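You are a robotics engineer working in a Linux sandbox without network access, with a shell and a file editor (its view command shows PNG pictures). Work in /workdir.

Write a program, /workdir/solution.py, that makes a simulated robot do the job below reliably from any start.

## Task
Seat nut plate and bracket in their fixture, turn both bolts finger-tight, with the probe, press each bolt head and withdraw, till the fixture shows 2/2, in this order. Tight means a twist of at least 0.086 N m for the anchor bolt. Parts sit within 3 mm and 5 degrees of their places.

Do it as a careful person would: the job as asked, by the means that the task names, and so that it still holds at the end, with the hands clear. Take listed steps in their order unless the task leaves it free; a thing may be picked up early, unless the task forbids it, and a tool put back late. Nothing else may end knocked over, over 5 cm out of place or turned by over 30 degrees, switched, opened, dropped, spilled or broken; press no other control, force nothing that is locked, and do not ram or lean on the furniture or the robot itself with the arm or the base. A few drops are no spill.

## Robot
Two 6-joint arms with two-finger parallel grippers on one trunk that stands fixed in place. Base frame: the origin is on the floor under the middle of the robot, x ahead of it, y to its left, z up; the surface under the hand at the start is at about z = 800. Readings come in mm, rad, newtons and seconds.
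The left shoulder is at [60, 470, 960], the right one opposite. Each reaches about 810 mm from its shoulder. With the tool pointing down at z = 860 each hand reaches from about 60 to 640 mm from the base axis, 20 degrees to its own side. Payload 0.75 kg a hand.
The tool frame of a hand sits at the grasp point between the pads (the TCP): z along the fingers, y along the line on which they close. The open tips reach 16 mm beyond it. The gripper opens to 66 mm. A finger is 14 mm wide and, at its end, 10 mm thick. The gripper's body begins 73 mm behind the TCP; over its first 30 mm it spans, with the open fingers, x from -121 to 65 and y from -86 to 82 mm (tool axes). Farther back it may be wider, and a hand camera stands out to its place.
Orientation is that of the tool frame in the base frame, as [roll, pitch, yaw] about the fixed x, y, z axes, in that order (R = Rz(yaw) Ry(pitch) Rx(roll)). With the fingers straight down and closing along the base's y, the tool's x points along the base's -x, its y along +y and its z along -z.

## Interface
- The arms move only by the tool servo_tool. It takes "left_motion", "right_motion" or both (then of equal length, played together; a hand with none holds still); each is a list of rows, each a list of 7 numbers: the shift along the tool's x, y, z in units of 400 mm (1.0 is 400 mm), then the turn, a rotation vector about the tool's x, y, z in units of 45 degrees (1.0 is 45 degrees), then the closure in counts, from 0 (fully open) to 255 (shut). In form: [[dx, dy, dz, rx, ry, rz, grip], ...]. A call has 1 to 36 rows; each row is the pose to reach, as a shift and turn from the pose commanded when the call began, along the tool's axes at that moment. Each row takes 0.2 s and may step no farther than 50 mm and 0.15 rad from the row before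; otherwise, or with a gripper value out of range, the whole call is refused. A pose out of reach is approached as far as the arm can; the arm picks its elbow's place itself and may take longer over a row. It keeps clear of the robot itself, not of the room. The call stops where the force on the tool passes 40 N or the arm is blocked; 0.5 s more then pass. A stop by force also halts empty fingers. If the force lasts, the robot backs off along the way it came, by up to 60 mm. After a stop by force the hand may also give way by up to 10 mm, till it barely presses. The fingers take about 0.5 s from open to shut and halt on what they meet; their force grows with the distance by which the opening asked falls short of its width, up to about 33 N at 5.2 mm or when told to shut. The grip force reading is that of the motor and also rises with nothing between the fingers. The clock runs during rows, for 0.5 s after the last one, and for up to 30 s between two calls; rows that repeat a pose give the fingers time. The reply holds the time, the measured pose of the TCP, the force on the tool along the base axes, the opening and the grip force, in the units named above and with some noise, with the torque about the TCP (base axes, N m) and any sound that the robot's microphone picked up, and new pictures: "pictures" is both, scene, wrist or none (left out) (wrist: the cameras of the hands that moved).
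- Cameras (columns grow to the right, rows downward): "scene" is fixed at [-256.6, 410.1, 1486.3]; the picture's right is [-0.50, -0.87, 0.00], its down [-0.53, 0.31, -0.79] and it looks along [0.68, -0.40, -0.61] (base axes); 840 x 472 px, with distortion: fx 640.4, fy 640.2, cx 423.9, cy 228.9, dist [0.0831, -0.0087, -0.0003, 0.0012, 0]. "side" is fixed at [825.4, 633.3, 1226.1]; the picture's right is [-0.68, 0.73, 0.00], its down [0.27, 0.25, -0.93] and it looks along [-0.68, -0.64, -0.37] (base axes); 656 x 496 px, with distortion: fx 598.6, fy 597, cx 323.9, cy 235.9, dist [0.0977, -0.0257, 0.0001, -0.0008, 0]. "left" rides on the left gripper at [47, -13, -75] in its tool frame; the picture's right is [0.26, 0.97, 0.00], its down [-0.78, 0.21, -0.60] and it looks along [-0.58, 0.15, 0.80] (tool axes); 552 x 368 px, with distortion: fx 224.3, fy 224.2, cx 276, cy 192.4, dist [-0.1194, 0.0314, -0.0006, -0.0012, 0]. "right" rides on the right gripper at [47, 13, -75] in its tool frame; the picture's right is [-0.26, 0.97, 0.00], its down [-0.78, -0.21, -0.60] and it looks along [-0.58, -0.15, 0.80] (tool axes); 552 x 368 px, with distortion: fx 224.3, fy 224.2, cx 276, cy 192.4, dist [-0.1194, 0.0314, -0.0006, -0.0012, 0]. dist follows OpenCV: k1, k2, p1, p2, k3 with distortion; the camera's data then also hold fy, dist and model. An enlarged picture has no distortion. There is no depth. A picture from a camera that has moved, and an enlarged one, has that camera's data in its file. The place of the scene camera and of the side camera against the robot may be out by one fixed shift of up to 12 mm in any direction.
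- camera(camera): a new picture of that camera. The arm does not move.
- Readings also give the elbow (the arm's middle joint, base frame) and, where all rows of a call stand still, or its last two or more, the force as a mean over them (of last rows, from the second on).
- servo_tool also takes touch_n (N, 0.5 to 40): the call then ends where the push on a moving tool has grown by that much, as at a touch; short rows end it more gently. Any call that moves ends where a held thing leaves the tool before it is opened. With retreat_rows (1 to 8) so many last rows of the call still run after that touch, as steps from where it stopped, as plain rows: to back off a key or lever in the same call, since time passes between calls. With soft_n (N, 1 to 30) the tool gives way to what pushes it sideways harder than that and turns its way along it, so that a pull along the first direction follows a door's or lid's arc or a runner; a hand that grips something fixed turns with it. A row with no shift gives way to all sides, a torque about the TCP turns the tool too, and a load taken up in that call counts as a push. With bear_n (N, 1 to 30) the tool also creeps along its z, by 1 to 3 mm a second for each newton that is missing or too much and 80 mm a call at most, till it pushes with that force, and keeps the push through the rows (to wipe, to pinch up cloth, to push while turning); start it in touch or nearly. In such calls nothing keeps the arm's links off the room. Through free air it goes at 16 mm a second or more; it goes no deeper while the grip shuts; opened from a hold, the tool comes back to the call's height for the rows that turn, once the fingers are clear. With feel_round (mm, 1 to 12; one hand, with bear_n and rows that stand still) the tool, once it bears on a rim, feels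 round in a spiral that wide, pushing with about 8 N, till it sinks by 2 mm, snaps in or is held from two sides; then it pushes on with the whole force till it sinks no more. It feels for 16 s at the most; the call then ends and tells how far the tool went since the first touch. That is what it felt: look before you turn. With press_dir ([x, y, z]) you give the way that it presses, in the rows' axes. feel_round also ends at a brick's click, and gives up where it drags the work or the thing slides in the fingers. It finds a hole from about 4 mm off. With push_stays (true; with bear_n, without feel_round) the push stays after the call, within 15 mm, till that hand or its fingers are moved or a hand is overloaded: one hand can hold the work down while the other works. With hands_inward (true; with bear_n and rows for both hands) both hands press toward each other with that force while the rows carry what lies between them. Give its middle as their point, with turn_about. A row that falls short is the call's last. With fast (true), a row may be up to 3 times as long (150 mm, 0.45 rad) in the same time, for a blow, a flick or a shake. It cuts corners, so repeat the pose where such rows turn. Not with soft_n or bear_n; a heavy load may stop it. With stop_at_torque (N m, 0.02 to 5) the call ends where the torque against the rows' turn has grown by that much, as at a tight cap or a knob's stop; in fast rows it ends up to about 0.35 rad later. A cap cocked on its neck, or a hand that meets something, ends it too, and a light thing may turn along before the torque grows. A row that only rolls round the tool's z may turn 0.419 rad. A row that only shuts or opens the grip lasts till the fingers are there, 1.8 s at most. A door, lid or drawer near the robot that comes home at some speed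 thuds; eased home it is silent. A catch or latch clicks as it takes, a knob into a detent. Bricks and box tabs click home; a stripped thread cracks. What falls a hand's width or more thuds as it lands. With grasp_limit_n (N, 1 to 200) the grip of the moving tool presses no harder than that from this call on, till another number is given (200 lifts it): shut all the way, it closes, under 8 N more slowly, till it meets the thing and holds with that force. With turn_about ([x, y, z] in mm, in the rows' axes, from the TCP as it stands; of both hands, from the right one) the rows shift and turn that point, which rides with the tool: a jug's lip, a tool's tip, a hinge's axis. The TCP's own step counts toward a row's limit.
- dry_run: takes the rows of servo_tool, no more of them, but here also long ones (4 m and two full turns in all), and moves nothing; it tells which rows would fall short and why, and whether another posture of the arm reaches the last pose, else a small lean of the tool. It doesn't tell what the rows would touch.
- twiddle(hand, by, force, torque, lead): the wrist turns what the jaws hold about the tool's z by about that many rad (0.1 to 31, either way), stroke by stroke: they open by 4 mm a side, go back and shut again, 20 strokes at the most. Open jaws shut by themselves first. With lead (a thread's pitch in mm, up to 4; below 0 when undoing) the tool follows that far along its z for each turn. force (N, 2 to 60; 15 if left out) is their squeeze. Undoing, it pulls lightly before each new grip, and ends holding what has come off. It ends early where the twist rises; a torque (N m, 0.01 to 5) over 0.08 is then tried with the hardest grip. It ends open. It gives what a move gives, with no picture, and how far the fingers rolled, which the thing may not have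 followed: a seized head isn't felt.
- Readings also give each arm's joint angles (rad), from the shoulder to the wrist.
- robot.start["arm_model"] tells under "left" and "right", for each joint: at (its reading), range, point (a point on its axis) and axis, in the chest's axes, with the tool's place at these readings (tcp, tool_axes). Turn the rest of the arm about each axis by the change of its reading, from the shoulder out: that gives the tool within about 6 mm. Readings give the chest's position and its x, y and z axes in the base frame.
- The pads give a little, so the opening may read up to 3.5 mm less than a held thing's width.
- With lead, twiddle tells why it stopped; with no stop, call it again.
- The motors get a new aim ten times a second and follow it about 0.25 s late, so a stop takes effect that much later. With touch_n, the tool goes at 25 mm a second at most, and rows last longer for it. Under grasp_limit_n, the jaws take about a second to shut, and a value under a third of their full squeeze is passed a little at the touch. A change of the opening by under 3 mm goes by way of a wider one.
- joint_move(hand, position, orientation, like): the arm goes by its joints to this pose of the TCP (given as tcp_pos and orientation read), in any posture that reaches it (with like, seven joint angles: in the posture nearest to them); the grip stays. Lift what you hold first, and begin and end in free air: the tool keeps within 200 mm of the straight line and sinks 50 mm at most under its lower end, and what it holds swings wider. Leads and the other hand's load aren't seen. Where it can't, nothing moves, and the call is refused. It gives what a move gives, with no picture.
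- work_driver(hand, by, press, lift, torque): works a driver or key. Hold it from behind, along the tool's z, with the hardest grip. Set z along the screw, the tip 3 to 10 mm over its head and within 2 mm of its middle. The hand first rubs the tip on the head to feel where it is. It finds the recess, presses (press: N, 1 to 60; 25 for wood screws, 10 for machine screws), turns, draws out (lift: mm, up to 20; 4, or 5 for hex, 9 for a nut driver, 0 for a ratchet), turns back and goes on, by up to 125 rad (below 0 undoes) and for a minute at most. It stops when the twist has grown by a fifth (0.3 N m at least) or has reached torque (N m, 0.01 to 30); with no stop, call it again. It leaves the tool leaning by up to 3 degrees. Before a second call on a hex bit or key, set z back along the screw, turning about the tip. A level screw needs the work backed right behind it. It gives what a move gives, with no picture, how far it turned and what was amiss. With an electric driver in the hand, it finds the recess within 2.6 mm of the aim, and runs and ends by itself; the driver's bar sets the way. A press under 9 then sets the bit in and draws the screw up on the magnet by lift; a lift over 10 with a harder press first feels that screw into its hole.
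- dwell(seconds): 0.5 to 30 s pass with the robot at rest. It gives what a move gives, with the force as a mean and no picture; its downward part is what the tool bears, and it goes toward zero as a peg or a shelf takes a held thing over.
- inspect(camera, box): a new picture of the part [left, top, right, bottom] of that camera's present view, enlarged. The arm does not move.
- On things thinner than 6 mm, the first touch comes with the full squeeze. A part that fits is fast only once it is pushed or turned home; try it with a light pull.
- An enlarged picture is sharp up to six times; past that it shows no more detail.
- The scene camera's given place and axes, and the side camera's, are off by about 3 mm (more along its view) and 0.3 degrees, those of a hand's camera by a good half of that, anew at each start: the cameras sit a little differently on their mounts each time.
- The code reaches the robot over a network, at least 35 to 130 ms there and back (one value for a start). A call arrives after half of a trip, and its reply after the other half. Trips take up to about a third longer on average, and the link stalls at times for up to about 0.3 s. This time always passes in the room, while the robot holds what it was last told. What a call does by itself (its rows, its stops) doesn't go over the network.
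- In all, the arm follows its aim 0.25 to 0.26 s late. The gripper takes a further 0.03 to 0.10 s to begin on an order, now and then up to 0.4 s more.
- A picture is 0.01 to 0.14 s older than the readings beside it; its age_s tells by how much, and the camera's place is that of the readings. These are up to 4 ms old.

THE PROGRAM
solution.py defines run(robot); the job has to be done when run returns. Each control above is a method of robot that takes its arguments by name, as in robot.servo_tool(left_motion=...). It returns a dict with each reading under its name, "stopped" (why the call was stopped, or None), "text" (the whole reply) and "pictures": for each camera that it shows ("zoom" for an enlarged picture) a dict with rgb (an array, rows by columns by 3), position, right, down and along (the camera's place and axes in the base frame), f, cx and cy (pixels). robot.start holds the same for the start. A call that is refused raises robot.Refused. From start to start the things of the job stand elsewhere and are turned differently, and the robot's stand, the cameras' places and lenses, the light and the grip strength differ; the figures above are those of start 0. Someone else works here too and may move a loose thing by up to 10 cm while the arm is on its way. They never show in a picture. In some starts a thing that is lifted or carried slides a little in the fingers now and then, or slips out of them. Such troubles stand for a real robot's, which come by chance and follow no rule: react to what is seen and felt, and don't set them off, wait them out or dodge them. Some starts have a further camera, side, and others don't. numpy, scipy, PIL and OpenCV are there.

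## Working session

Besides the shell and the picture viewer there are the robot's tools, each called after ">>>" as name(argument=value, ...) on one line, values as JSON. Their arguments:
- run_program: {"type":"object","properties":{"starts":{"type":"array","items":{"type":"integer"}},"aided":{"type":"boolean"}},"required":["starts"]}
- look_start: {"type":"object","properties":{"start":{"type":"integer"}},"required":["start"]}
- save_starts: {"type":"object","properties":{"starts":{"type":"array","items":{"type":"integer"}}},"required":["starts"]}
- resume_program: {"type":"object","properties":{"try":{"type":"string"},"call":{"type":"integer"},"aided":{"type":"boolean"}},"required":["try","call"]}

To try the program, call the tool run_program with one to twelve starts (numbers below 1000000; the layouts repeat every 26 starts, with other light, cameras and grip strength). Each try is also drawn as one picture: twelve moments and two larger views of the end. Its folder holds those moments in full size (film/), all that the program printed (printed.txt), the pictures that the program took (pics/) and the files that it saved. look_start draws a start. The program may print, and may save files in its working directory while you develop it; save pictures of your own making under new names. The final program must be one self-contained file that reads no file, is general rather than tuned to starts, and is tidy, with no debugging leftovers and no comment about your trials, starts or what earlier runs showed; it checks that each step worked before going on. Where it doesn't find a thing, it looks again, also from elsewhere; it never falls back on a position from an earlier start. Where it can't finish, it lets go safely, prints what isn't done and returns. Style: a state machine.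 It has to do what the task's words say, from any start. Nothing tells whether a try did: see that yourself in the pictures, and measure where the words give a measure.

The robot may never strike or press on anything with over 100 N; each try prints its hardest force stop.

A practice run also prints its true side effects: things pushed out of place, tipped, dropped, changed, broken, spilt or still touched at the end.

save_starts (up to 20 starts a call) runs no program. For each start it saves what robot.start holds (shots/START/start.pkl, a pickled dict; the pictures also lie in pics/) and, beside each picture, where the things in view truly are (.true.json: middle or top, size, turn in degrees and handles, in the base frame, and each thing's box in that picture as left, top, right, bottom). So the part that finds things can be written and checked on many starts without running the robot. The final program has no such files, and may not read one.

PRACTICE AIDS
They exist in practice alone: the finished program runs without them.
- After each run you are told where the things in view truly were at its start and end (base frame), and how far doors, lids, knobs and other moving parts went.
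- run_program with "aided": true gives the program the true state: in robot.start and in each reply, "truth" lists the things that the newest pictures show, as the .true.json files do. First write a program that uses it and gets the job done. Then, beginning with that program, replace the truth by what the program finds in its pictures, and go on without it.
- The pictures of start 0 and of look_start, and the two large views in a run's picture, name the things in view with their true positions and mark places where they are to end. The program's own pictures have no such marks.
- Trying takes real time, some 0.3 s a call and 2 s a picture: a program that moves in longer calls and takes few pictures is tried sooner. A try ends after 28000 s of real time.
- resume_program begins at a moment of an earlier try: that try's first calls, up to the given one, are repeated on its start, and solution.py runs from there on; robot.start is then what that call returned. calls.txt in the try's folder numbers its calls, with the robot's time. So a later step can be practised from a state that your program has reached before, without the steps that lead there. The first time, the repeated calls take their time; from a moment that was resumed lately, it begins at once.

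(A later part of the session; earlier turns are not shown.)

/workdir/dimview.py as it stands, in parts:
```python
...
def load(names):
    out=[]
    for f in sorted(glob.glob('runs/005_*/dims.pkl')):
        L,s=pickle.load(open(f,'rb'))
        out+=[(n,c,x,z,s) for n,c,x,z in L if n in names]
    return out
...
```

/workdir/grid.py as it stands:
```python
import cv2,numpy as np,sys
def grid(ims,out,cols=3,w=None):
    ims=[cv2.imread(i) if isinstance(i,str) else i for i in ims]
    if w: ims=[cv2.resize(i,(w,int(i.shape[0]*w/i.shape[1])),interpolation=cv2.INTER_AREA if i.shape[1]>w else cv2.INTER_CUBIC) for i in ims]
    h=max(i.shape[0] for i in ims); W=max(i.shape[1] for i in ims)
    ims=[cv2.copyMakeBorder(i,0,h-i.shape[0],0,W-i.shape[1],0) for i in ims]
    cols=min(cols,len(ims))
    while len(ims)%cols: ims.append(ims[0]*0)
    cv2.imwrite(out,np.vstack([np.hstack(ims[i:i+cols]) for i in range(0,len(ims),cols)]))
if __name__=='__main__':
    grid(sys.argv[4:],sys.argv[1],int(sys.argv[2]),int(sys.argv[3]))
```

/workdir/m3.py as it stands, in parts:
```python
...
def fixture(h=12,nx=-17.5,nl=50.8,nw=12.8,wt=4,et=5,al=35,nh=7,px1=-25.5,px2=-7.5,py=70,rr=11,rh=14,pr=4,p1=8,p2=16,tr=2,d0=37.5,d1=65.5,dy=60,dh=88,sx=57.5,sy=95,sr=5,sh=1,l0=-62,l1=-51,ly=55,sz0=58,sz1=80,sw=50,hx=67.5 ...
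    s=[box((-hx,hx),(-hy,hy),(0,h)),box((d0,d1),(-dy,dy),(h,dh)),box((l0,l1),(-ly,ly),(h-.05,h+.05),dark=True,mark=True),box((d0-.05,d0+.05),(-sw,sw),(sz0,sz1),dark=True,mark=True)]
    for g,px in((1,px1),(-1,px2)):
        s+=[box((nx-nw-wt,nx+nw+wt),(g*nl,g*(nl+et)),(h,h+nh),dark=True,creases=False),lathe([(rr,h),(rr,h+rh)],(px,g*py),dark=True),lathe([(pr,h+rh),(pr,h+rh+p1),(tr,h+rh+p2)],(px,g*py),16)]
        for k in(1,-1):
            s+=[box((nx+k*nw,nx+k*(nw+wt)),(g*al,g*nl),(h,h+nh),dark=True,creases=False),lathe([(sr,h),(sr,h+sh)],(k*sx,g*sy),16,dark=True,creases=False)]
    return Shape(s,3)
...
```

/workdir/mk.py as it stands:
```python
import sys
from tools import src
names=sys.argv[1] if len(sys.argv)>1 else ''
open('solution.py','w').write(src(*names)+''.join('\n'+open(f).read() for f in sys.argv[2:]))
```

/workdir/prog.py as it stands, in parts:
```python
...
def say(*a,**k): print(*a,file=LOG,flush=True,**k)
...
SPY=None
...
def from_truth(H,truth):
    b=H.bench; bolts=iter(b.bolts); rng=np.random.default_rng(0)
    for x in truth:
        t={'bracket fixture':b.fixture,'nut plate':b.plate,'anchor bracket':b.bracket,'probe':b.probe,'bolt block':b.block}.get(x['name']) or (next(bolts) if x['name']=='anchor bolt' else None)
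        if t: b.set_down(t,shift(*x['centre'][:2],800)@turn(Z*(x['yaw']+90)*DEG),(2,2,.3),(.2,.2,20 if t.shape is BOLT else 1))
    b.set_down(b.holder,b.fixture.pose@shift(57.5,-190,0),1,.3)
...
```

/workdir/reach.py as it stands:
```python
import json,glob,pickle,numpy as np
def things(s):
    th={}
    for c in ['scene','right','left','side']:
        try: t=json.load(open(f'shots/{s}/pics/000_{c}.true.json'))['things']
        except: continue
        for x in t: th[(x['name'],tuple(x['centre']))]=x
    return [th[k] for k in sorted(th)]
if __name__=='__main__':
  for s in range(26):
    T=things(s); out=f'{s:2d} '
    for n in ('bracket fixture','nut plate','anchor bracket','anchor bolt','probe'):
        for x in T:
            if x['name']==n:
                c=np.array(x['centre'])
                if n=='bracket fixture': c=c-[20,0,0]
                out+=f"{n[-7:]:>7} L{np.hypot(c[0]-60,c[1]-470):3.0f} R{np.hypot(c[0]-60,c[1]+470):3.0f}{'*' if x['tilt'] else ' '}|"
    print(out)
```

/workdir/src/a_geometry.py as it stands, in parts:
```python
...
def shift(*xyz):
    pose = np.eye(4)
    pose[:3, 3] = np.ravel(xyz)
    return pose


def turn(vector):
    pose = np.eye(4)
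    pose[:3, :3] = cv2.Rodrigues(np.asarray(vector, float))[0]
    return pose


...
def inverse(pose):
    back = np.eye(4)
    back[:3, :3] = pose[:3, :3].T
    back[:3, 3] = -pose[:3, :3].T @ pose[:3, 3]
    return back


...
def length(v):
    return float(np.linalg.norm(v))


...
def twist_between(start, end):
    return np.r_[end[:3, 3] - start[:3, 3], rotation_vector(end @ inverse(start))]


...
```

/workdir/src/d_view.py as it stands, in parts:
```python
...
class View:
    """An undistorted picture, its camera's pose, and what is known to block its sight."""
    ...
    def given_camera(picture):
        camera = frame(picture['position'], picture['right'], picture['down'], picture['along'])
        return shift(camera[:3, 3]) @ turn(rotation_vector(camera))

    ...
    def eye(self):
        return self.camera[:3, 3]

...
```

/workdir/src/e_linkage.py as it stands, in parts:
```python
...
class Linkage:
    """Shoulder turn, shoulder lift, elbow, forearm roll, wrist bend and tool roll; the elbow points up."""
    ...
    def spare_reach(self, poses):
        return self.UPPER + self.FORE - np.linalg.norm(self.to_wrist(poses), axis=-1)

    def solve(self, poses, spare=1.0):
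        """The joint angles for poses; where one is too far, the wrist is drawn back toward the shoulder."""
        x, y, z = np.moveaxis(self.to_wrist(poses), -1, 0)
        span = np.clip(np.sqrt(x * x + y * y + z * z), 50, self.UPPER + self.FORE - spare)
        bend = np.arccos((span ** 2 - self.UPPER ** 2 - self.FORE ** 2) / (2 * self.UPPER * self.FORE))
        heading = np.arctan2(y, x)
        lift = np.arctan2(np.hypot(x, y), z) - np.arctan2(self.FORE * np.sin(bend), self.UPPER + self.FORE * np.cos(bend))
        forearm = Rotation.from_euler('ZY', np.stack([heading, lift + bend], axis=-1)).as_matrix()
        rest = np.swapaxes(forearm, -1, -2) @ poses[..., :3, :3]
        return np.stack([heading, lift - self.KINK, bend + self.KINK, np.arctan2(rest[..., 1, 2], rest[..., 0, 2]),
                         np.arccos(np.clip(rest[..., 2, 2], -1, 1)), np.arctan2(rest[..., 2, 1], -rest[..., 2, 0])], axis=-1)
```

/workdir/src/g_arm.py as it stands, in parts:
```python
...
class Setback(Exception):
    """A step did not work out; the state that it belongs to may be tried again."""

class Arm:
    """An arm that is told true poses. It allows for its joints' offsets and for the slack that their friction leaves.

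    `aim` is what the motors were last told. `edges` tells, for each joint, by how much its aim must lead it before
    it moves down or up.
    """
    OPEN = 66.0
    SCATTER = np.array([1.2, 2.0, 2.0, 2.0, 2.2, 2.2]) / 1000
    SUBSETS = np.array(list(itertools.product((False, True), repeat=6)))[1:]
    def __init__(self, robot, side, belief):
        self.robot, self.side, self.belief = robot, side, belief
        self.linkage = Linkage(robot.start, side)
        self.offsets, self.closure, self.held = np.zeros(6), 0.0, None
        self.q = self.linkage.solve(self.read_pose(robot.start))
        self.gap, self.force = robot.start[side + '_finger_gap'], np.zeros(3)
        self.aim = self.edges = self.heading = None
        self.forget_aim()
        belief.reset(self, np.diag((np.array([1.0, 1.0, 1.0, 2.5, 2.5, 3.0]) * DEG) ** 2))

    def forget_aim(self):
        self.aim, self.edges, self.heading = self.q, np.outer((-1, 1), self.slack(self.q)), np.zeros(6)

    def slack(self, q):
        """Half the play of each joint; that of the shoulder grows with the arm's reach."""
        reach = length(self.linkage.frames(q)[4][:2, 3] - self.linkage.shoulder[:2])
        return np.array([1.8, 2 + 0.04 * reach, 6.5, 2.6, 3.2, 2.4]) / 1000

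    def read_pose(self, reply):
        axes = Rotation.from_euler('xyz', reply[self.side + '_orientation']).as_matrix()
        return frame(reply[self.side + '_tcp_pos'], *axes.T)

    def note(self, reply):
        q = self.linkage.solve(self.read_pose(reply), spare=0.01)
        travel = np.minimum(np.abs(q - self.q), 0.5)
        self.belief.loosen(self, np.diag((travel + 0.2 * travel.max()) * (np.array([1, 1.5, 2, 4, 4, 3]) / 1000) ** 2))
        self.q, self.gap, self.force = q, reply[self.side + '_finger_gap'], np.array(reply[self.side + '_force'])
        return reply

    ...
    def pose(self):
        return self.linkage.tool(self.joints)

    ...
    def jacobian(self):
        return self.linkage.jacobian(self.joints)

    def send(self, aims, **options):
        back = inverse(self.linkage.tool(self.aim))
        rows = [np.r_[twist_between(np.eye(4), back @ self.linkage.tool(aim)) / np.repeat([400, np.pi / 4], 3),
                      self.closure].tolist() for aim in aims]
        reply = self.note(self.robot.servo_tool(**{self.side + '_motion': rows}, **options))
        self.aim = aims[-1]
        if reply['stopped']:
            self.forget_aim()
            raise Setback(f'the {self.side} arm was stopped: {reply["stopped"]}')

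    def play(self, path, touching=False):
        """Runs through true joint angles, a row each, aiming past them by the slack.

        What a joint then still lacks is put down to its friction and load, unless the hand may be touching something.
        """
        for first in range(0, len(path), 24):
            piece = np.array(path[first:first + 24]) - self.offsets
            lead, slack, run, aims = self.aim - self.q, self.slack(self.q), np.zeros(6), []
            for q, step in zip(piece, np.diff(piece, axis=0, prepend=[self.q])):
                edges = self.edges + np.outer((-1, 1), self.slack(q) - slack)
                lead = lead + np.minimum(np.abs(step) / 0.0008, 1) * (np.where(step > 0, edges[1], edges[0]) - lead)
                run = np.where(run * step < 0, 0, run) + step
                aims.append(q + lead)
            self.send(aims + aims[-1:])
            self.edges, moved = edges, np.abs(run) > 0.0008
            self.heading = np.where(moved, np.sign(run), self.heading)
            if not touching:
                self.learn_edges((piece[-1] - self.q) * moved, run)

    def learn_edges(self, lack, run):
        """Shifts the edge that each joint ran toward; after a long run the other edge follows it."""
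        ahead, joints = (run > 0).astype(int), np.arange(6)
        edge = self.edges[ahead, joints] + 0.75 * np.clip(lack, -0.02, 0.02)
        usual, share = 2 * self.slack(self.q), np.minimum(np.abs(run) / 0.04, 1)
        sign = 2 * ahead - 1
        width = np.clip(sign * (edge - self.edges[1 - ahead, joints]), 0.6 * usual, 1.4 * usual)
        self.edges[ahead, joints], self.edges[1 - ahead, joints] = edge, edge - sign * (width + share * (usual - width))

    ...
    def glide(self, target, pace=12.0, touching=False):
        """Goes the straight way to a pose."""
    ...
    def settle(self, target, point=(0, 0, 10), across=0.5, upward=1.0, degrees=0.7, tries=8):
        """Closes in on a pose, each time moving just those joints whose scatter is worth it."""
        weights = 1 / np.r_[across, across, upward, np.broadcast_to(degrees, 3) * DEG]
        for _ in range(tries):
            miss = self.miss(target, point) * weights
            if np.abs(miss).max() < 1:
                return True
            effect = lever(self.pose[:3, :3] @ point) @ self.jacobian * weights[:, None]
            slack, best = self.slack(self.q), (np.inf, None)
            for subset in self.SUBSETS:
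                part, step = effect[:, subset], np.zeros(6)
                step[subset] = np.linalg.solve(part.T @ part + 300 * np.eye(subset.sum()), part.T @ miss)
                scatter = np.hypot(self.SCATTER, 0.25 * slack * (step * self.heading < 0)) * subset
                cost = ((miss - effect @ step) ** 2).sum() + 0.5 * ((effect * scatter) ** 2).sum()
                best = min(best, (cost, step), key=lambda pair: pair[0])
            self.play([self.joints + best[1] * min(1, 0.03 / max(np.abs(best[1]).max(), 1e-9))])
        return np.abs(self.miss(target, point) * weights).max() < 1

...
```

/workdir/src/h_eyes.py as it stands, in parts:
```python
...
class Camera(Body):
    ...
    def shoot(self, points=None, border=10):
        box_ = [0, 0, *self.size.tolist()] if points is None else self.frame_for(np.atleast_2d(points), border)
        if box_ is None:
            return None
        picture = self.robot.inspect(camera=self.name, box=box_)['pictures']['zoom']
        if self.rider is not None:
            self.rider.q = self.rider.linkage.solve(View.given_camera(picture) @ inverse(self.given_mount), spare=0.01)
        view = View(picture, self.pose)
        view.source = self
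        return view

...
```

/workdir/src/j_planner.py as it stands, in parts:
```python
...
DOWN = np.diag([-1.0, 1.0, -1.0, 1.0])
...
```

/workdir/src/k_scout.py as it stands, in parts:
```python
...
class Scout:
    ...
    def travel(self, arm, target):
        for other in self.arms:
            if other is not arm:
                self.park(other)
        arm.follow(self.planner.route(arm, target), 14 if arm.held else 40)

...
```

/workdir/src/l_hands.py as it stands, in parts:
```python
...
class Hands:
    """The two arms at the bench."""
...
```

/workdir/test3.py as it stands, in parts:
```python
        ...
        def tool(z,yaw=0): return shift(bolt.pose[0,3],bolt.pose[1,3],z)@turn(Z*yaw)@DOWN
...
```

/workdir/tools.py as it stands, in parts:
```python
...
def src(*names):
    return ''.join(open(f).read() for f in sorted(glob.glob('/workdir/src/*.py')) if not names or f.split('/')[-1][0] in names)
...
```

```bash
cd /workdir && cat > test5.py <<'EOF'
VERBOSE=False
def test(robot):
    H=Hands(robot); b=H.bench; from_truth(H,robot.start['truth']); rng=np.random.default_rng(1)
    a=H.arms[1]; D=[]
    T=b.fixture.pose@shift(-30,0,110)@turn(-Z*np.pi/2)@DOWN
    H.travel(a,T); base=a.aim.copy()
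    def go(tag,aim,n=1,hold=1,**k):
        back=inverse(a.linkage.tool(a.aim))
        rows=[np.r_[twist_between(np.eye(4),back@a.linkage.tool(a.aim+(aim-a.aim)*i/n))/np.repeat([400,np.pi/4],3),0].tolist() for i in range(1,n+1)]
        r=a.note(robot.servo_tool(right_motion=rows+rows[-1:]*hold,**k)); a.aim=aim
        D.append(dict(tag=tag,aim=aim,q=a.q.copy(),read=np.delete(r['right_joint angles'],2),pos=r['right_tcp_pos'],ori=r['right_orientation'],t=r['t'],F=r['right_force'],M=r['right_moment']))
    for j,amp,n in ((5,.03,1),(5,.3,1),(4,.02,1),(4,.02,10),(3,.02,1),(0,.008,1),(2,.03,1),(2,.03,15),(1,.05,2)):
        for k in range(1,21): go((j,amp,n),base+np.eye(6)[j]*amp*(k%2),n)
    for j,step in ((4,.002),(3,.002),(0,.001),(2,.002),(1,.003)):
        for k in list(range(1,13))+list(range(11,-1,-1)): go((j,step,0),base+np.eye(6)[j]*step*k)
    pickle.dump(D,open('data.pkl','wb'))
EOF
python mk.py abcdefghijl prog.py test5.py
```

```text
(no output)
```

>>> run_program(starts=[11], aided=true)

```text
start 11: the program ran to its end; ended at 391 s after 302 calls; force stops 0; side effects: none; picture: runs/024_start11/film.png
truly, at the start (base frame, mm): nut plate middle [255.0, 17.0, 807.0], turned 107.0 degrees; anchor bracket middle [398.0, 307.0, 819.0], turned -83.0 degrees; anchor bolt middle [445.0, -277.0, 813.0], turned -70.0 degrees; anchor bolt middle [292.0, -317.0, 813.0], turned -22.0 degrees; probe middle [458.0, 94.0, 890.0], turned -78.0 degrees; bracket fixture middle [358.0, -10.0, 844.0], turned -90.0 degrees; bolt block middle [305.0, -200.0, 811.0], turned -90.0 degrees; left nest clamp middle [605.0, 231.0, 882.0], turned to 0.0 degrees (shut 0.0, open 100.0); alignment pin middle [545.0, 300.0, 827.0], turned -70.0 degrees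; alignment pin middle [545.0, 335.0, 827.0], turned -90.0 degrees; right nest clamp middle [605.0, -251.0, 882.0], turned to 0.0 degrees (shut 0.0, open 100.0); flange bolt middle [545.0, 415.0, 826.0], turned -44.0 degrees; seat pan middle [629.0, -10.0, 843.0], turned -90.0 degrees; right bench drawer middle [390.0, -50.0, 677.0], slid to 0.0 (shut 0.0, open 330.0); flange bolt middle [580.0, 415.0, 826.0], turned 25.0 degrees; shop rag middle [373.0, -442.0, 801.0]
truly, at the end (base frame, mm): nut plate middle [255.0, 17.0, 807.0], turned 107.0 degrees; anchor bracket middle [398.0, 307.0, 819.0], turned -83.0 degrees; anchor bolt middle [445.0, -277.0, 813.0], turned -70.0 degrees; anchor bolt middle [292.0, -317.0, 813.0], turned -22.0 degrees; probe middle [458.0, 94.0, 890.0], turned -78.0 degrees; bracket fixture middle [358.0, -10.0, 844.0], turned -90.0 degrees; bolt block middle [305.0, -200.0, 811.0], turned -90.0 degrees; seat pan middle [629.0, -10.0, 843.0], turned -90.0 degrees; right nest clamp middle [605.0, -251.0, 882.0], turned to 0.0 degrees (shut 0.0, open 100.0); flange bolt middle [545.0, 460.0, 826.0], turned -67.0 degrees; flange bolt middle [545.0, 505.0, 826.0], turned -90.0 degrees; left nest clamp middle [605.0, 231.0, 882.0], turned to 0.0 degrees (shut 0.0, open 100.0); flange bolt middle [545.0, 415.0, 826.0], turned -44.0 degrees; alignment pin middle [545.0, 300.0, 827.0], turned -70.0 degrees; flange bolt middle [580.0, 460.0, 826.0], turned 2.0 degrees; flange bolt middle [580.0, 505.0, 826.0], turned -21.0 degrees
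truly, parts that move: left nest clamp turns from 0 (shut) to 100 (open) degrees: 0 at the start, 0 to 0 on the way, 0 at the end; right nest clamp turns from 0 (shut) to 100 (open) degrees: 0 at the start, 0 to 0 on the way, 0 at the end; right bench drawer slides from 0 (shut) to 330 (open) mm: 0 at the start, 0 to 0 on the way, 0 at the end
```

```bash
cd /workdir && cat > an2.py <<'EOF'
import pickle,numpy as np,itertools
np.set_printoptions(linewidth=200,suppress=True,precision=1)
D=pickle.load(open('runs/024_start11/data.pkl','rb'))
base=D[1]['aim']
e=np.array([d['q']-d['read'] for d in D])*1e3; print('derived-read mean',e.mean(0),'sd',e.std(0),'diff sd',np.diff(e,axis=0).std(0))
for tag,g in itertools.groupby(D,key=lambda d:d['tag']):
    g=list(g); R=np.array([d['read']-base for d in g])*1e3; print(tag)
    for j in sorted({tag[0],4,2}): print('   j%d'%j,' '.join('%3d'%round(v) for v in R[:,j]))
EOF
python an2.py
```

```text
derived-read mean [-0.   0.3 -0.5 -0.6  1.   0.8] sd [0.7 1.  1.5 0.8 1.3 0.9] diff sd [0.6 1.1 1.7 1.  1.6 1. ]
(5, 0.03, 1)
   j2  -3  -5  -5  -6  -6  -6  -6  -6  -6  -6  -6  -6  -6  -6  -6  -6  -6  -6  -6  -6
   j4   5   5   7   7   7   5   5   5   5   5   5   4   4   4   4   5   5   5   5   7
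   j5  26   0  26   0  21   2  23   4  23   4  25   5  23   2  25   0  26   2  23   0
(5, 0.3, 1)
   j2  -6  -6  -6  -6  -6  -6  -6  -6  -6  -6  -6  -6  -6  -6  -6  -6  -5  -5  -5  -5
   j4  -2  -2  -2   0   2   4  -2   0   2   2   2   0   4   0   2   4  -2   2   4   5
   j5 297   7 293   4 299   2 297   2 295   4 297   4 297   2 297   7 293   5 297   2
(4, 0.02, 1)
   j2  -5  -5  -1  -1   0   0   0  -1   0   0  -1  -1  -1  -3  -3  -3  -3  -5   0  -1
   j4  16   4  11   0  11   2  19   2  14   7  11   0  12   7  19   0  19   2   7   7
(4, 0.02, 10)
   j2  -1  -5  -1  -1   0  -1   0   0   0  -1   2  -5  -1  -1   2   0   0  -1  -1  -1
   j4  12   5   9   0  18   2   7   4   7   4  11   5  21   4  14   2  16   2  11  -2
(3, 0.02, 1)
   j2   0  -1  -1   0   0   0   0   2   2   2   2   2   0   2   2   2   2   2   0   2
   j3  18   0  16   4  14   2  14   4  16   4  16   4  16   4  16   2  16   4  14   4
   j4   2  -2  -2  -7  -5  -3  -3  -9  -9  -5  -5   0  -5  -3  -2  -2  -7  -5  -5  -7
(0, 0.008, 1)
   j0   5   3   7   5   5   5   5   3   5   3   5   3   5   3   3   2   5   2   3   3
   j2   2   2   2   4   4   4   4   6   6   6   6   6   6   9   9  11   9   9   9   9
   j4  -5  -7  -9  -9  -9  -9  -9  -9  -9 -10  -9 -10 -10 -12 -12 -12 -10 -10 -10 -10
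(2, 0.03, 1)
   j2  32   7  21  11  39  16  32  13  35  14  28  11  30   6  27   4  25  25  25   7
   j4 -12  -2  -3  -5 -14  -9  -9  -7 -12  -7  -7  -3  -9   0  -3   0  -2 -10  -3  -5
(2, 0.03, 15)
   j2  35  13  41  13  35  16  35  13  34  14  34  13  32  11  35  11  34  14  30  14
   j4 -12  -5 -14  -5 -12  -5 -12  -5 -12  -7 -10  -5 -12  -3 -12  -7 -10  -7  -9  -5
(1, 0.05, 2)
   j1  39  34  48  34  44  36  37  34  42  39  44  34  44  30  37  36  44  36  37  34
   j2  14  13   6   6   6   6   6   6   0   0   0   0   0   2   4   4   4   2   2   2
   j4 -14 -12  -9  -9  -5  -7 -10  -5  -3  -2  -3  -5  -5  -7  -9  -7  -7   0  -7  -2
(4, 0.002, 0)
   j2   2   0   0   0   2   2   2   2   2   2   2   2   2   2   0   0   0  -3  -3   2   2   2   2   2
   j4  -2  -2  -2  -2   0   0   0  12  12  14  14  14  12  14  14  14  14  14  16   0   0   0  -2   0
(3, 0.002, 0)
   j2   2  -1  -1  -1  -1  -1  -1  -1  -1  -1  -1  -1  -1  -3  -3  -3  -5  -5  -5  -3  -3  -1   0   2
   j3  -1  -1   4   5   5   5  11  11  11  16  16  21  21  21  21  21  12  12  12  12   4   4   4   4
   j4  -2  -2  -2  -2  -2  -2  -5  -5  -5  -3  -3  -2  -2   0   0   0   0   0  -2  -3  -9  -9  -9  -9
(0, 0.001, 0)
   j0   0   0   0   0   2   2   3   5   7   9   9  10  10  10  10  10  10  10   9   9   9   7   5   3
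   j2   2   2   4   2   2   4   4   4   4   4   4   4   4   4   4   4   4   4   4   2   2   2   2   2
   j4  -9  -9  -9  -9  -9  -9  -9  -9  -9  -9  -9  -9  -9  -9  -9  -9  -9  -9  -9  -2  -2  -2  -3  -7
(2, 0.002, 0)
   j2   4   4   4   9  14  14  16  16  16  14  14  18  18  18  16  16  14  14  13   7   7   6   4   4
   j4  -9  -9  -9 -10 -12 -12 -10 -10  -2  -2  -2  -5  -5  -5  -2   0  -3  -3  -3   0  -3  -3  -2  -3
(1, 0.003, 0)
   j1  11  11  11  11  11  15  15  23  25  25  25  30  34  34  34  34  34  34  34  34  32  32  32  32
   j2   4   4   4   4   4   2   2  -3  -3  -3  -3  -3  -5  -6  -6  -6  -6  -6  -6  -5  -5  -5  -5  -5
   j4  -7  -7 -10 -10 -10  -3  -3   2   2  -5  -5  -3   2   4   0   0   2  -2  -2  -3  -2  -5  -3  -2
```

```bash
cd /workdir && cat > test5.py <<'EOF'
VERBOSE=False
def test(robot):
    H=Hands(robot); b=H.bench; from_truth(H,robot.start['truth']); rng=np.random.default_rng(1)
    a=H.arms[1]; D=[]
    T=b.fixture.pose@shift(-30,0,70)@turn(-Z*np.pi/2)@DOWN
    H.travel(a,T); base=a.aim.copy()
    def log(tag,aim,r):
        a.note(r); a.aim=aim
        D.append(dict(tag=tag,aim=aim,q=a.q.copy(),read=np.delete(r['right_joint angles'],2),pos=r['right_tcp_pos'],ori=r['right_orientation'],t=r['t'],F=r['right_force'],M=r['right_moment']))
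    def jm(tag,aim):
        P=a.linkage.tool(aim)
        log(tag,aim,robot.joint_move(hand='right',position=P[:3,3].tolist(),orientation=Rotation.from_matrix(P[:3,:3]).as_euler('xyz').tolist(),like=np.insert(aim,2,0).tolist()))
    def flick(tag,aim,d):
        back=inverse(a.linkage.tool(a.aim))
        rows=[np.r_[twist_between(np.eye(4),back@a.linkage.tool(x))/np.repeat([400,np.pi/4],3),0].tolist() for x in (aim-np.eye(6)[5]*d,aim,aim)]
        log(tag,aim,robot.servo_tool(right_motion=rows))
    for name,f in (('jm',jm),('f.05',lambda t,x:flick(t,x,.05)),('f.12',lambda t,x:flick(t,x,.12))):
      for j,step in ((4,.002),(3,.002),(2,.003),(1,.005)):
        for k in list(range(1,13))+list(range(11,-1,-1)): f((j,step,name),base+np.eye(6)[j]*step*k*(-1 if j==1 else 1))
    pickle.dump(D,open('data.pkl','wb'))
EOF
python mk.py abcdefghijl prog.py test5.py; sed -i 's/024_start11/025_start11/' an2.py
```

```text
(no output)
```

>>> run_program(starts=[11], aided=true)

```text
start 11: the program ran to its end; ended at 304 s after 290 calls; force stops 0; side effects: none; picture: runs/025_start11/film.png
truly, at the start (base frame, mm): nut plate middle [255.0, 17.0, 807.0], turned 107.0 degrees; anchor bracket middle [398.0, 307.0, 819.0], turned -83.0 degrees; anchor bolt middle [445.0, -277.0, 813.0], turned -70.0 degrees; anchor bolt middle [292.0, -317.0, 813.0], turned -22.0 degrees; probe middle [458.0, 94.0, 890.0], turned -78.0 degrees; bracket fixture middle [358.0, -10.0, 844.0], turned -90.0 degrees; bolt block middle [305.0, -200.0, 811.0], turned -90.0 degrees; left nest clamp middle [605.0, 231.0, 882.0], turned to 0.0 degrees (shut 0.0, open 100.0); alignment pin middle [545.0, 300.0, 827.0], turned -70.0 degrees; alignment pin middle [545.0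, 335.0, 827.0], turned -90.0 degrees; right nest clamp middle [605.0, -251.0, 882.0], turned to 0.0 degrees (shut 0.0, open 100.0); flange bolt middle [545.0, 415.0, 826.0], turned -44.0 degrees; seat pan middle [629.0, -10.0, 843.0], turned -90.0 degrees; right bench drawer middle [390.0, -50.0, 677.0], slid to 0.0 (shut 0.0, open 330.0); flange bolt middle [580.0, 415.0, 826.0], turned 25.0 degrees; shop rag middle [373.0, -442.0, 801.0]
truly, at the end (base frame, mm): nut plate middle [255.0, 17.0, 807.0], turned 107.0 degrees; anchor bracket middle [398.0, 307.0, 819.0], turned -83.0 degrees; anchor bolt middle [445.0, -277.0, 813.0], turned -70.0 degrees; anchor bolt middle [292.0, -317.0, 813.0], turned -22.0 degrees; probe middle [458.0, 94.0, 890.0], turned -78.0 degrees; bracket fixture middle [358.0, -10.0, 844.0], turned -90.0 degrees; bolt block middle [305.0, -200.0, 811.0], turned -90.0 degrees; seat pan middle [629.0, -10.0, 843.0], turned -90.0 degrees; right nest clamp middle [605.0, -251.0, 882.0], turned to 0.0 degrees (shut 0.0, open 100.0); flange bolt middle [545.0, 460.0, 826.0], turned -67.0 degrees; flange bolt middle [545.0, 505.0, 826.0], turned -90.0 degrees; flange bolt middle [545.0, 415.0, 826.0], turned -44.0 degrees; left nest clamp middle [605.0, 231.0, 882.0], turned to 0.0 degrees (shut 0.0, open 100.0); alignment pin middle [545.0, 300.0, 827.0], turned -70.0 degrees; flange bolt middle [580.0, 460.0, 826.0], turned 2.0 degrees; flange bolt middle [580.0, 505.0, 826.0], turned -21.0 degrees
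truly, parts that move: left nest clamp turns from 0 (shut) to 100 (open) degrees: 0 at the start, 0 to 0 on the way, 0 at the end; right nest clamp turns from 0 (shut) to 100 (open) degrees: 0 at the start, 0 to 0 on the way, 0 at the end; right bench drawer slides from 0 (shut) to 330 (open) mm: 0 at the start, 0 to 0 on the way, 0 at the end
```

```bash
cd /workdir && tail -5 runs/025_start11/log.txt | cut -c1-300; python an2.py
```

```text
derived-read mean [-0.1  0.3 -0.5 -0.5  0.9  0.9] sd [0.7 0.8 1.2 0.9 1.3 1. ] diff sd [0.6 0.9 1.5 1.1 1.6 1.1]
(4, 0.002, 'jm')
   j2  11  11  11  11  10  10  10  10  10  10  10   8   8   6   6   6   6   6   6   6   6   6   6   6
   j4  -5  -5  -1  -1  -1   2   2   7   7  13  13  18  21  23  16  16  16   4   4   4   4   6  -5  -5
(3, 0.002, 'jm')
   j2   6   6   6   6   6   6   6   6   6   6   6   4   4   4   4   3   3   3   3   3   3   3   3   3
   j3   0   0   0   0   9   9   9   9   9  19  19  19  19  19  21  18  18  18  18  12  11  11   7   5
   j4  -5  -5  -5  -5  -5  -5  -5  -5  -5  -3   0   0   0   0   0   0   0   0   0   0   0   0   0   0
(2, 0.003, 'jm')
   j2   3   8  18  18  23  23  23  27  36  37  37  41  41  41  39  32  30  29  29  20  13  13  11  11
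   j4  -1  -5 -10 -10 -13  -1  -3  -8 -12 -12  -7  -8  -7  -5  -5   0   0  -5  -5  -1   4   2  -7  -7
(1, 0.005, 'jm')
   j1  17  17  17  17  17  17  14   7   3   0  -5 -12 -16 -16 -16 -16 -16 -16 -16 -12 -11  -2   2   5
   j2  11  11  10  11  10  10  10   8   8   8   8   8   8   8   8   8   8   8   8   8   8   8   8   8
   j4  -3  -5  -8  -7  -3  -1  -3  -5  -3  -5  -5  -5  -5 -10  -8  -7  -7  -7  -8  -5 -10  -5  -7  -8
(4, 0.002, 'f.05')
   j2   8   6   6   6   6   6   6   6   6   6   6   6   6   6   4   4   4   4   3   3   3   3   1   1
   j4  -5   0   0   0   7   9   9   9   6  16  18  18  16  13  14   9   9  13   7   2   2   4  -3  -3
(3, 0.002, 'f.05')
   j2   1   1   1   1   1   1   1   1   3   3   3   4   4   4   4   4   4   4   6   8   8   8  10  10
   j3   0   4   5   9  11  12  12  14  19  19  23  25  25  21  18  16  14  14   9   9   5   5   2   0
   j4  -3  -1  -1  -1  -1   0  -5  -1  -5  -3  -3  -7  -3  -7  -5  -5  -3  -5  -7  -5  -5  -7  -7  -8
(2, 0.003, 'f.05')
   j2  10  11  10  11  20  20  23  25  27  32  32  34  34  34  34  32  30  25  25  23  20  18  11   8
   j4  -3  -5  -3  -3  -8   0  -5  -5  -7  -7  -7  -7  -5  -5  -5  -3  -7  -7  -3  -8  -8 -10  -3  -5
(1, 0.005, 'f.05')
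   j1  21  21  21  19  19  19  12  10   0  -4  -7 -11 -12 -12 -12 -12 -12 -12 -12 -11  -5   0   3   8
   j2   8   8   8   8   8   8   8   6   6   8   6   6   6   6   6   6   6   6   6   6   6   6   6   6
   j4  -8 -10  -5  -3  -7  -7  -7  -5  -7  -7  -7  -3  -1  -5  -3  -3  -5  -3  -3  -3  -3  -8  -5  -7
(4, 0.002, 'f.12')
   j2   4   6   6   4   4   6   6   4   4   3   3   3   3   1   3   3   3   3   4   3   3   3   3   3
   j4  -3  -5   2   0   6   4  11  11  11  20  21  21  23  14  14  14   6   6   6   0   0   2   0  -1
(3, 0.002, 'f.12')
   j2   3   3   3   3   4   4   4   4   4   4   3   3   3   3   3   3   4   4   6   6   6   6   6   8
   j3   0   4   7   5  11  11  16  18  18  19  23  23  23  21  19  19  14  14   9   9   5   4   2   2
   j4  -8  -7  -3  -5  -7  -5  -7  -3  -3  -1  -5  -5  -3  -5  -5  -3  -7  -7  -5  -7  -5  -5  -7  -7
(2, 0.003, 'f.12')
   j2   8   8   8  17  18  18  18  27  27  34  34  36  36  36  32  29  25  25  20  17  17  17  10  10
   j4  -8  -5  -3  -7  -5  -3  -1  -7  -7  -8  -1  -5  -7  -5  -1  -1  -1  -7  -3   0  -8  -5  -1  -7
(1, 0.005, 'f.12')
   j1  21  21  21  21  21  19   8   7   3  -5  -7 -12 -12 -12 -14 -14 -14 -14 -14 -12  -7   2   3   8
   j2   8   4   4   4   4   4   4   4   4   4   4   4   4   4   6   8  10  10   8   8   8   8   6   6
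   j4  -5  -5  -5  -7  -1  -5  -7  -7  -7  -5  -5  -3  -5  -7  -7 -12 -10  -5  -3  -5  -7  -3  -5  -7
```

```bash
cd /workdir
python - <<'EOF'
from reach import things
for s in (14,):
    print([(t['centre'],t['tilt']) for t in things(s) if t['name']=='anchor bolt'])
EOF
sed -n '168,186p' runs/020_start14/log.txt | cut -c1-170; cd runs/020_start14; python ../../grid.py /tmp/g.jpg 3 520 $(ls f2[6-9]*_bolt.jpg | head -6)
```

```text
[([253.0, 160.0, 813.0], 0), ([452.0, 4.0, 813.0], 0)]
PLAN second bolt 6.6234347102053635 right 2.1s lean 24.000000000000004
    261 gap asked 32.0 got 31.7
    264 fit bolt sup 0.00 seen 0.00 [0. 0. 0. 0. 0. 0.] sd [ 4.11  4.05  1.82  0.44  0.49 20.23]
SETBACK the second bolt is not where it was
    265 gap asked 41.7 got 42.0
truth [486.0, -14.0, 813.0] 180
PLAN second bolt 4.593414216306503 right 0.8s lean 24.000000000000004
    268 gap asked 32.0 got 32.0
    270 fit bolt sup 0.46 seen 1.00 [-1.49 -1.61 -5.16 -0.39  0.29 -1.61] sd [4.18 4.22 1.81 0.5  0.45 3.2 ]
    272 fit bolt sup 0.42 seen 1.00 [ 0.26 -0.24 -0.89  0.12 -0.05  0.44] sd [0.96 0.54 0.88 0.42 0.38 1.34]
    273 settle 1 [ 3.82  1.66 -5.67  0.08 -0.22 -0.58] -> [ 0.91 -0.21  0.82  0.13  0.05 -0.32] z 848.9 F [-12.7 -14.5   2.9]
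    276 settle 2 [-0.36 -0.82 -1.36 -0.33  0.1   0.02] -> [-0.45 -0.06  0.06  0.04 -0.01 -0.03] z 836.9 F [-5.3 -5.4  2.7]
    277 fit bolt sup 0.41 seen 1.00 [ 0.43 -0.19 -1.5   0.01  0.05  0.05] sd [0.96 0.6  0.93 0.42 0.38 1.34]
    277 settle 0 [-0.5   0.21  0.66  0.01 -0.08 -0.04] -> [-0.5   0.21  0.66  0.01 -0.08 -0.04] z 836.3 F [-5.3 -5.4  2.7]
    278 gap asked 0.0 got 7.9
    279 fit bolt sup 0.66 seen 0.53 [ 1.49  0.25  0.37  2.73 -4.82  1.32] sd [1.47 1.12 1.58 3.33 3.75 3.01]
    281 fit bolt sup 0.20 seen 0.41 [ 1.14 -0.31  0.86  0.99  5.14  0.75] sd [1.33 1.09 1.32 3.08 3.06 3.28]
in hand [-1.28 -0.07 -0.66 -0.22 -5.58 -1.3 ]
SETBACK empty
```

View /tmp/g.jpg

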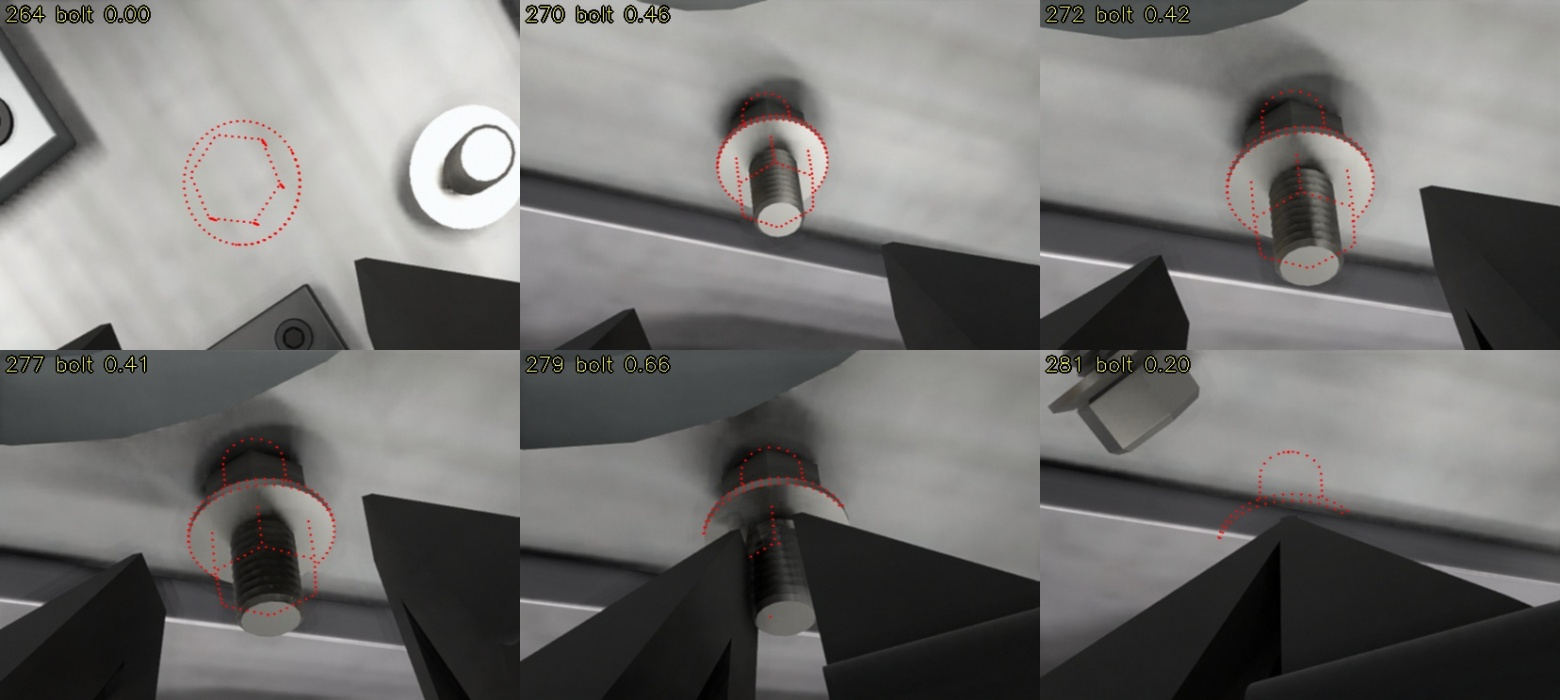

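```bash
cd /workdir && python - <<'EOF'
import re
def sub(path,old,new,count=1):
    s=open(path).read(); assert old in s,(path,old); open(path,'w').write(s.replace(old,new,count))
# linkage: faster solve
sub('src/e_linkage.py','''        forearm = Rotation.from_euler('ZY', np.stack([heading, lift + bend], axis=-1)).as_matrix()
        rest = np.swapaxes(forearm, -1, -2) @ poses[..., :3, :3]
        return np.stack([heading, lift - self.KINK, bend + self.KINK, np.arctan2(rest[..., 1, 2], rest[..., 0, 2]),
                         np.arccos(np.clip(rest[..., 2, 2], -1, 1)), np.arctan2(rest[..., 2, 1], -rest[..., 2, 0])], axis=-1)
''','''        (cos_h, cos_p), (sin_h, sin_p) = np.cos([heading, lift + bend]), np.sin([heading, lift + bend])
        rows = np.moveaxis(poses[..., :3, :3], (-2, -1), (0, 1))
        outward = cos_h * rows[0] + sin_h * rows[1]
        forearm = sin_p * outward + cos_p * rows[2]
        roll = np.arctan2(cos_h * rows[1, 2] - sin_h * rows[0, 2], cos_p * outward[2] - sin_p * rows[2, 2])
        return np.stack([heading, lift - self.KINK, bend + self.KINK, roll, np.arccos(np.clip(forearm[2], -1, 1)),
                         np.arctan2(forearm[1], -forearm[0])], axis=-1)
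''')
g='src/g_arm.py'
sub(g,'''        self.q = self.linkage.solve(self.read_pose(robot.start))
''','''        self.q = self.fused(self.read_joints(robot.start), self.read_pose(robot.start))
''')
sub(g,'''    def note(self, reply):
        q = self.linkage.solve(self.read_pose(reply), spare=0.01)
''','''    def read_joints(self, reply):
        return np.delete(reply[self.side + '_joint angles'], 2)

    def fused(self, rough, pose, roughness=0.0008):
        """The joint angles that agree best with rough ones and with a reading of the tool's pose."""
        weights = np.repeat([1 / 0.08, 1 / 0.0008], 3)
        effect, miss = self.linkage.jacobian(rough) * weights[:, None], twist_between(self.linkage.tool(rough), pose) * weights
        return rough + np.linalg.solve(effect.T @ effect + np.eye(6) / roughness ** 2, effect.T @ miss)

    def note(self, reply):
        q = self.fused(self.read_joints(reply), self.read_pose(reply))
''')
sub(g,'''    def play(self, path, touching=False):
        """Runs through true joint angles, a row each, aiming past them by the slack.

        What a joint then still lacks is put down to its friction and load, unless the hand may be touching something.
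        """''','''    def play(self, path, touching=False, shake=False):
        """Runs through true joint angles, a row each, aiming past them by the slack.

        What a joint then still lacks is put down to its friction and load, unless the hand may be touching something.
        A little shake about the tool's axis frees the wrist for small steps.
        """''')
sub(g,'''            self.send(aims + aims[-1:])
''','''            self.send(([aims[0] - (0, 0, 0, 0, 0, 0.05 * (self.heading[5] or 1))] if shake else []) + aims + aims[-1:])
''')
sub(g,'''        edge = self.edges[ahead, joints] + 0.75 * np.clip(lack, -0.02, 0.02)
''','''        edge = self.edges[ahead, joints] + np.clip(lack, -0.02, 0.02) * np.interp(np.abs(lack), (0.003, 0.012), (GAIN, 0.8))
''')
sub('src/h_eyes.py','''            self.rider.q = self.rider.linkage.solve(View.given_camera(picture) @ inverse(self.given_mount), spare=0.01)
''','''            self.rider.q = self.rider.fused(self.rider.q, View.given_camera(picture) @ inverse(self.given_mount), 0.002)
''')
sub(g,'''            self.play([self.joints + best[1] * min(1, 0.03 / max(np.abs(best[1]).max(), 1e-9))])
''','''            self.play([self.joints + best[1] * min(1, 0.03 / max(np.abs(best[1]).max(), 1e-9))], shake=SHAKE)
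''')
EOF
cat > test4.py <<'EOF'
VERBOSE=False
GAIN,SHAKE=.4,True
def test(robot):
    global GAIN,SHAKE
    H=Hands(robot); b=H.bench; from_truth(H,robot.start['truth']); rng=np.random.default_rng(1)
    for a in H.arms:
        T=b.fixture.pose@shift(-30,0,90)@turn(Z*np.pi/2*(1 if a.side=='left' else -1))@DOWN
        if a.linkage.spare_reach(T)<8: continue
        H.travel(a,T); res={}
        for k in range(12):
          for GAIN,SHAKE in ((.75,False),(.35,False),(.75,True),(.35,True)):
            t=shift(rng.normal(0,1.2,3))@T; n=SPY.n; ok=a.settle(t,across=.5,upward=1.5,degrees=(1,1,.4),tries=6); n=SPY.n-n
            a.glide(shift(0,0,-7)@t,pace=1.5); m=a.miss(shift(0,0,-7)@t,(0,0,10)); a.glide(shift(0,0,7)@t,pace=4); a.glide(t,pace=3)
            res.setdefault((GAIN,SHAKE),[]).append((ok,n,np.hypot(*m[:2])))
        say('ARM',a.side,a.linkage.spare_reach(T))
        for k,v in res.items(): say('RES',k,np.mean(v,axis=0))
EOF
python mk.py abcdefghijl prog.py test4.py; python - <<'EOF'
from tools import src
import pickle
exec(src(*'abcde'))
L=Linkage(pickle.load(open('shots/11/start.pkl','rb')),'left'); q=np.array([[-.5,.3,1.2,.4,1.1,-2.],[.2,.1,1.5,-.7,.6,1.]])
print(L.solve(np.array([L.tool(x) for x in q]))-q, L.solve(L.tool(q[0]))-q[0])
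EOF
```

```text
[[ 1.11022302e-16  3.33066907e-16  0.00000000e+00  1.66533454e-16
  -6.66133815e-16  0.00000000e+00]
 [-8.32667268e-17  2.49800181e-16 -1.11022302e-15  8.88178420e-16
   3.33066907e-16 -9.99200722e-16]] [ 1.11022302e-16  3.33066907e-16  0.00000000e+00  1.66533454e-16
 -6.66133815e-16  0.00000000e+00]
```

>>> run_program(starts=[11], aided=true)

```text
start 11: the program ran to its end; ended at 5 s after 3 calls; force stops 0; side effects: none; picture: runs/026_start11/film.png
truly, at the start (base frame, mm): nut plate middle [255.0, 17.0, 807.0], turned 107.0 degrees; anchor bracket middle [398.0, 307.0, 819.0], turned -83.0 degrees; anchor bolt middle [445.0, -277.0, 813.0], turned -70.0 degrees; anchor bolt middle [292.0, -317.0, 813.0], turned -22.0 degrees; probe middle [458.0, 94.0, 890.0], turned -78.0 degrees; bracket fixture middle [358.0, -10.0, 844.0], turned -90.0 degrees; bolt block middle [305.0, -200.0, 811.0], turned -90.0 degrees; left nest clamp middle [605.0, 231.0, 882.0], turned to 0.0 degrees (shut 0.0, open 100.0); alignment pin middle [545.0, 300.0, 827.0], turned -70.0 degrees; alignment pin middle [545.0, 335.0, 827.0], turned -90.0 degrees; right nest clamp middle [605.0, -251.0, 882.0], turned to 0.0 degrees (shut 0.0, open 100.0); flange bolt middle [545.0, 415.0, 826.0], turned -44.0 degrees; seat pan middle [629.0, -10.0, 843.0], turned -90.0 degrees; right bench drawer middle [390.0, -50.0, 677.0], slid to 0.0 (shut 0.0, open 330.0); flange bolt middle [580.0, 415.0, 826.0], turned 25.0 degrees; shop rag middle [373.0, -442.0, 801.0]
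truly, at the end (base frame, mm): nut plate middle [255.0, 17.0, 807.0], turned 107.0 degrees; anchor bracket middle [398.0, 307.0, 819.0], turned -83.0 degrees; anchor bolt middle [445.0, -277.0, 813.0], turned -70.0 degrees; anchor bolt middle [292.0, -317.0, 813.0], turned -22.0 degrees; probe middle [458.0, 94.0, 890.0], turned -78.0 degrees; bracket fixture middle [358.0, -10.0, 844.0], turned -90.0 degrees; shop rag middle [373.0, -442.0, 801.0]; left nest clamp middle [605.0, 231.0, 882.0], turned to 0.0 degrees (shut 0.0, open 100.0); alignment pin middle [545.0, 300.0, 827.0], turned -70.0 degrees; bolt block middle [305.0, -200.0, 811.0], turned -90.0 degrees; alignment pin middle [545.0, 335.0, 827.0], turned -90.0 degrees; seat pan middle [629.0, -10.0, 843.0], turned -90.0 degrees; flange bolt middle [545.0, 415.0, 826.0], turned -44.0 degrees; right nest clamp middle [605.0, -251.0, 882.0], turned to 0.0 degrees (shut 0.0, open 100.0); flange bolt middle [580.0, 415.0, 826.0], turned 25.0 degrees
truly, parts that move: left nest clamp turns from 0 (shut) to 100 (open) degrees: 0 at the start, 0 to 0 on the way, 0 at the end; right nest clamp turns from 0 (shut) to 100 (open) degrees: 0 at the start, 0 to 0 on the way, 0 at the end; right bench drawer slides from 0 (shut) to 330 (open) mm: 0 at the start, 0 to 0 on the way, 0 at the end
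EXC
```

```bash
cd /workdir && grep -v settle runs/026_start11/log.txt | cut -c1-200 | tail -22
```

```text
                                        ~~~~~~~^^^^^^^^^^^^^^^^^^^^
    self.play([self.joints + best[1] * min(1, 0.03 / max(np.abs(best[1]).max(), 1e-9))], shake=SHAKE)
    ~~~~~~~~~^^^^^^^^^^^^^^^^^^^^^^^^^^^^^^^^^^^^^^^^^^^^^^^^^^^^^^^^^^^^^^^^^^^^^^^^^^^^^^^^^^^^^^^^
  File "solution.py", line 1195, in play
    try: _play(a,path,*p,**k)
         ~~~~~^^^^^^^^^^^^^^^
  File "solution.py", line 666, in play
    self.send(([aims[0] - (0, 0, 0, 0, 0, 0.05 * (self.heading[5] or 1))] if shake else []) + aims + aims[-1:])
    ~~~~~~~~~^^^^^^^^^^^^^^^^^^^^^^^^^^^^^^^^^^^^^^^^^^^^^^^^^^^^^^^^^^^^^^^^^^^^^^^^^^^^^^^^^^^^^^^^^^^^^^^^^^
  File "solution.py", line 646, in send
    reply = self.note(self.robot.servo_tool(**{self.side + '_motion': rows}, **options))
                      ~~~~~~~~~~~~~~~~~~~~~^^^^^^^^^^^^^^^^^^^^^^^^^^^^^^^^^^^^^^^^^^^^
  File "solution.py", line 1155, in f
    s.n+=1; r=getattr(s.r,k)(**kw); s.truth=r.get('truth',s.truth)
              ~~~~~~~~~~~~~~^^^^^^
    return self._answer()
           ~~~~~~~~~~~~^^
Refused: row 1 steps farther than a row can; nothing moved
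```

```bash
cd /workdir && python - <<'EOF'
def sub(path,old,new,count=1):
    s=open(path).read(); assert old in s,(path,old); open(path,'w').write(s.replace(old,new,count))
sub('src/g_arm.py','''    def send(self, aims, **options):
        back = inverse(self.linkage.tool(self.aim))
        rows = [np.r_[twist_between(np.eye(4), back @ self.linkage.tool(aim)) / np.repeat([400, np.pi / 4], 3),
                      self.closure].tolist() for aim in aims]
        reply = self.note(self.robot.servo_tool(**{self.side + '_motion': rows}, **options))
        self.aim = aims[-1]
        if reply['stopped']:
            self.forget_aim()
            raise Setback(f'the {self.side} arm was stopped: {reply["stopped"]}')
''','''    def send(self, aims, **options):
        """Tells the motors these joint angles in turn, with more rows between those that lie too far apart."""
        steps = []
        for last, aim in zip([self.aim, *aims], aims):
            twist = twist_between(self.linkage.tool(last), self.linkage.tool(aim))
            most = 0.4 if (aim[:5] == last[:5]).all() else 0.135
            steps += list(np.linspace(last, aim, int(max(length(twist[:3]) / 46, length(twist[3:]) / most)) + 2)[1:])
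        for first in range(0, len(steps), 36):
            back, piece = inverse(self.linkage.tool(self.aim)), steps[first:first + 36]
            rows = [np.r_[twist_between(np.eye(4), back @ self.linkage.tool(aim)) / np.repeat([400, np.pi / 4], 3),
                          self.closure].tolist() for aim in piece]
            reply = self.note(self.robot.servo_tool(**{self.side + '_motion': rows}, **options))
            self.aim = piece[-1]
            if reply['stopped']:
                self.forget_aim()
                raise Stopped(f'the {self.side} arm {reply["stopped"]}')
''')
sub('src/g_arm.py','''class Arm:''','''class Stopped(Setback):
    """The robot ended a motion by itself."""


class Arm:''')
EOF
python mk.py abcdefghijl prog.py test4.py
```

```text
(no output)
```

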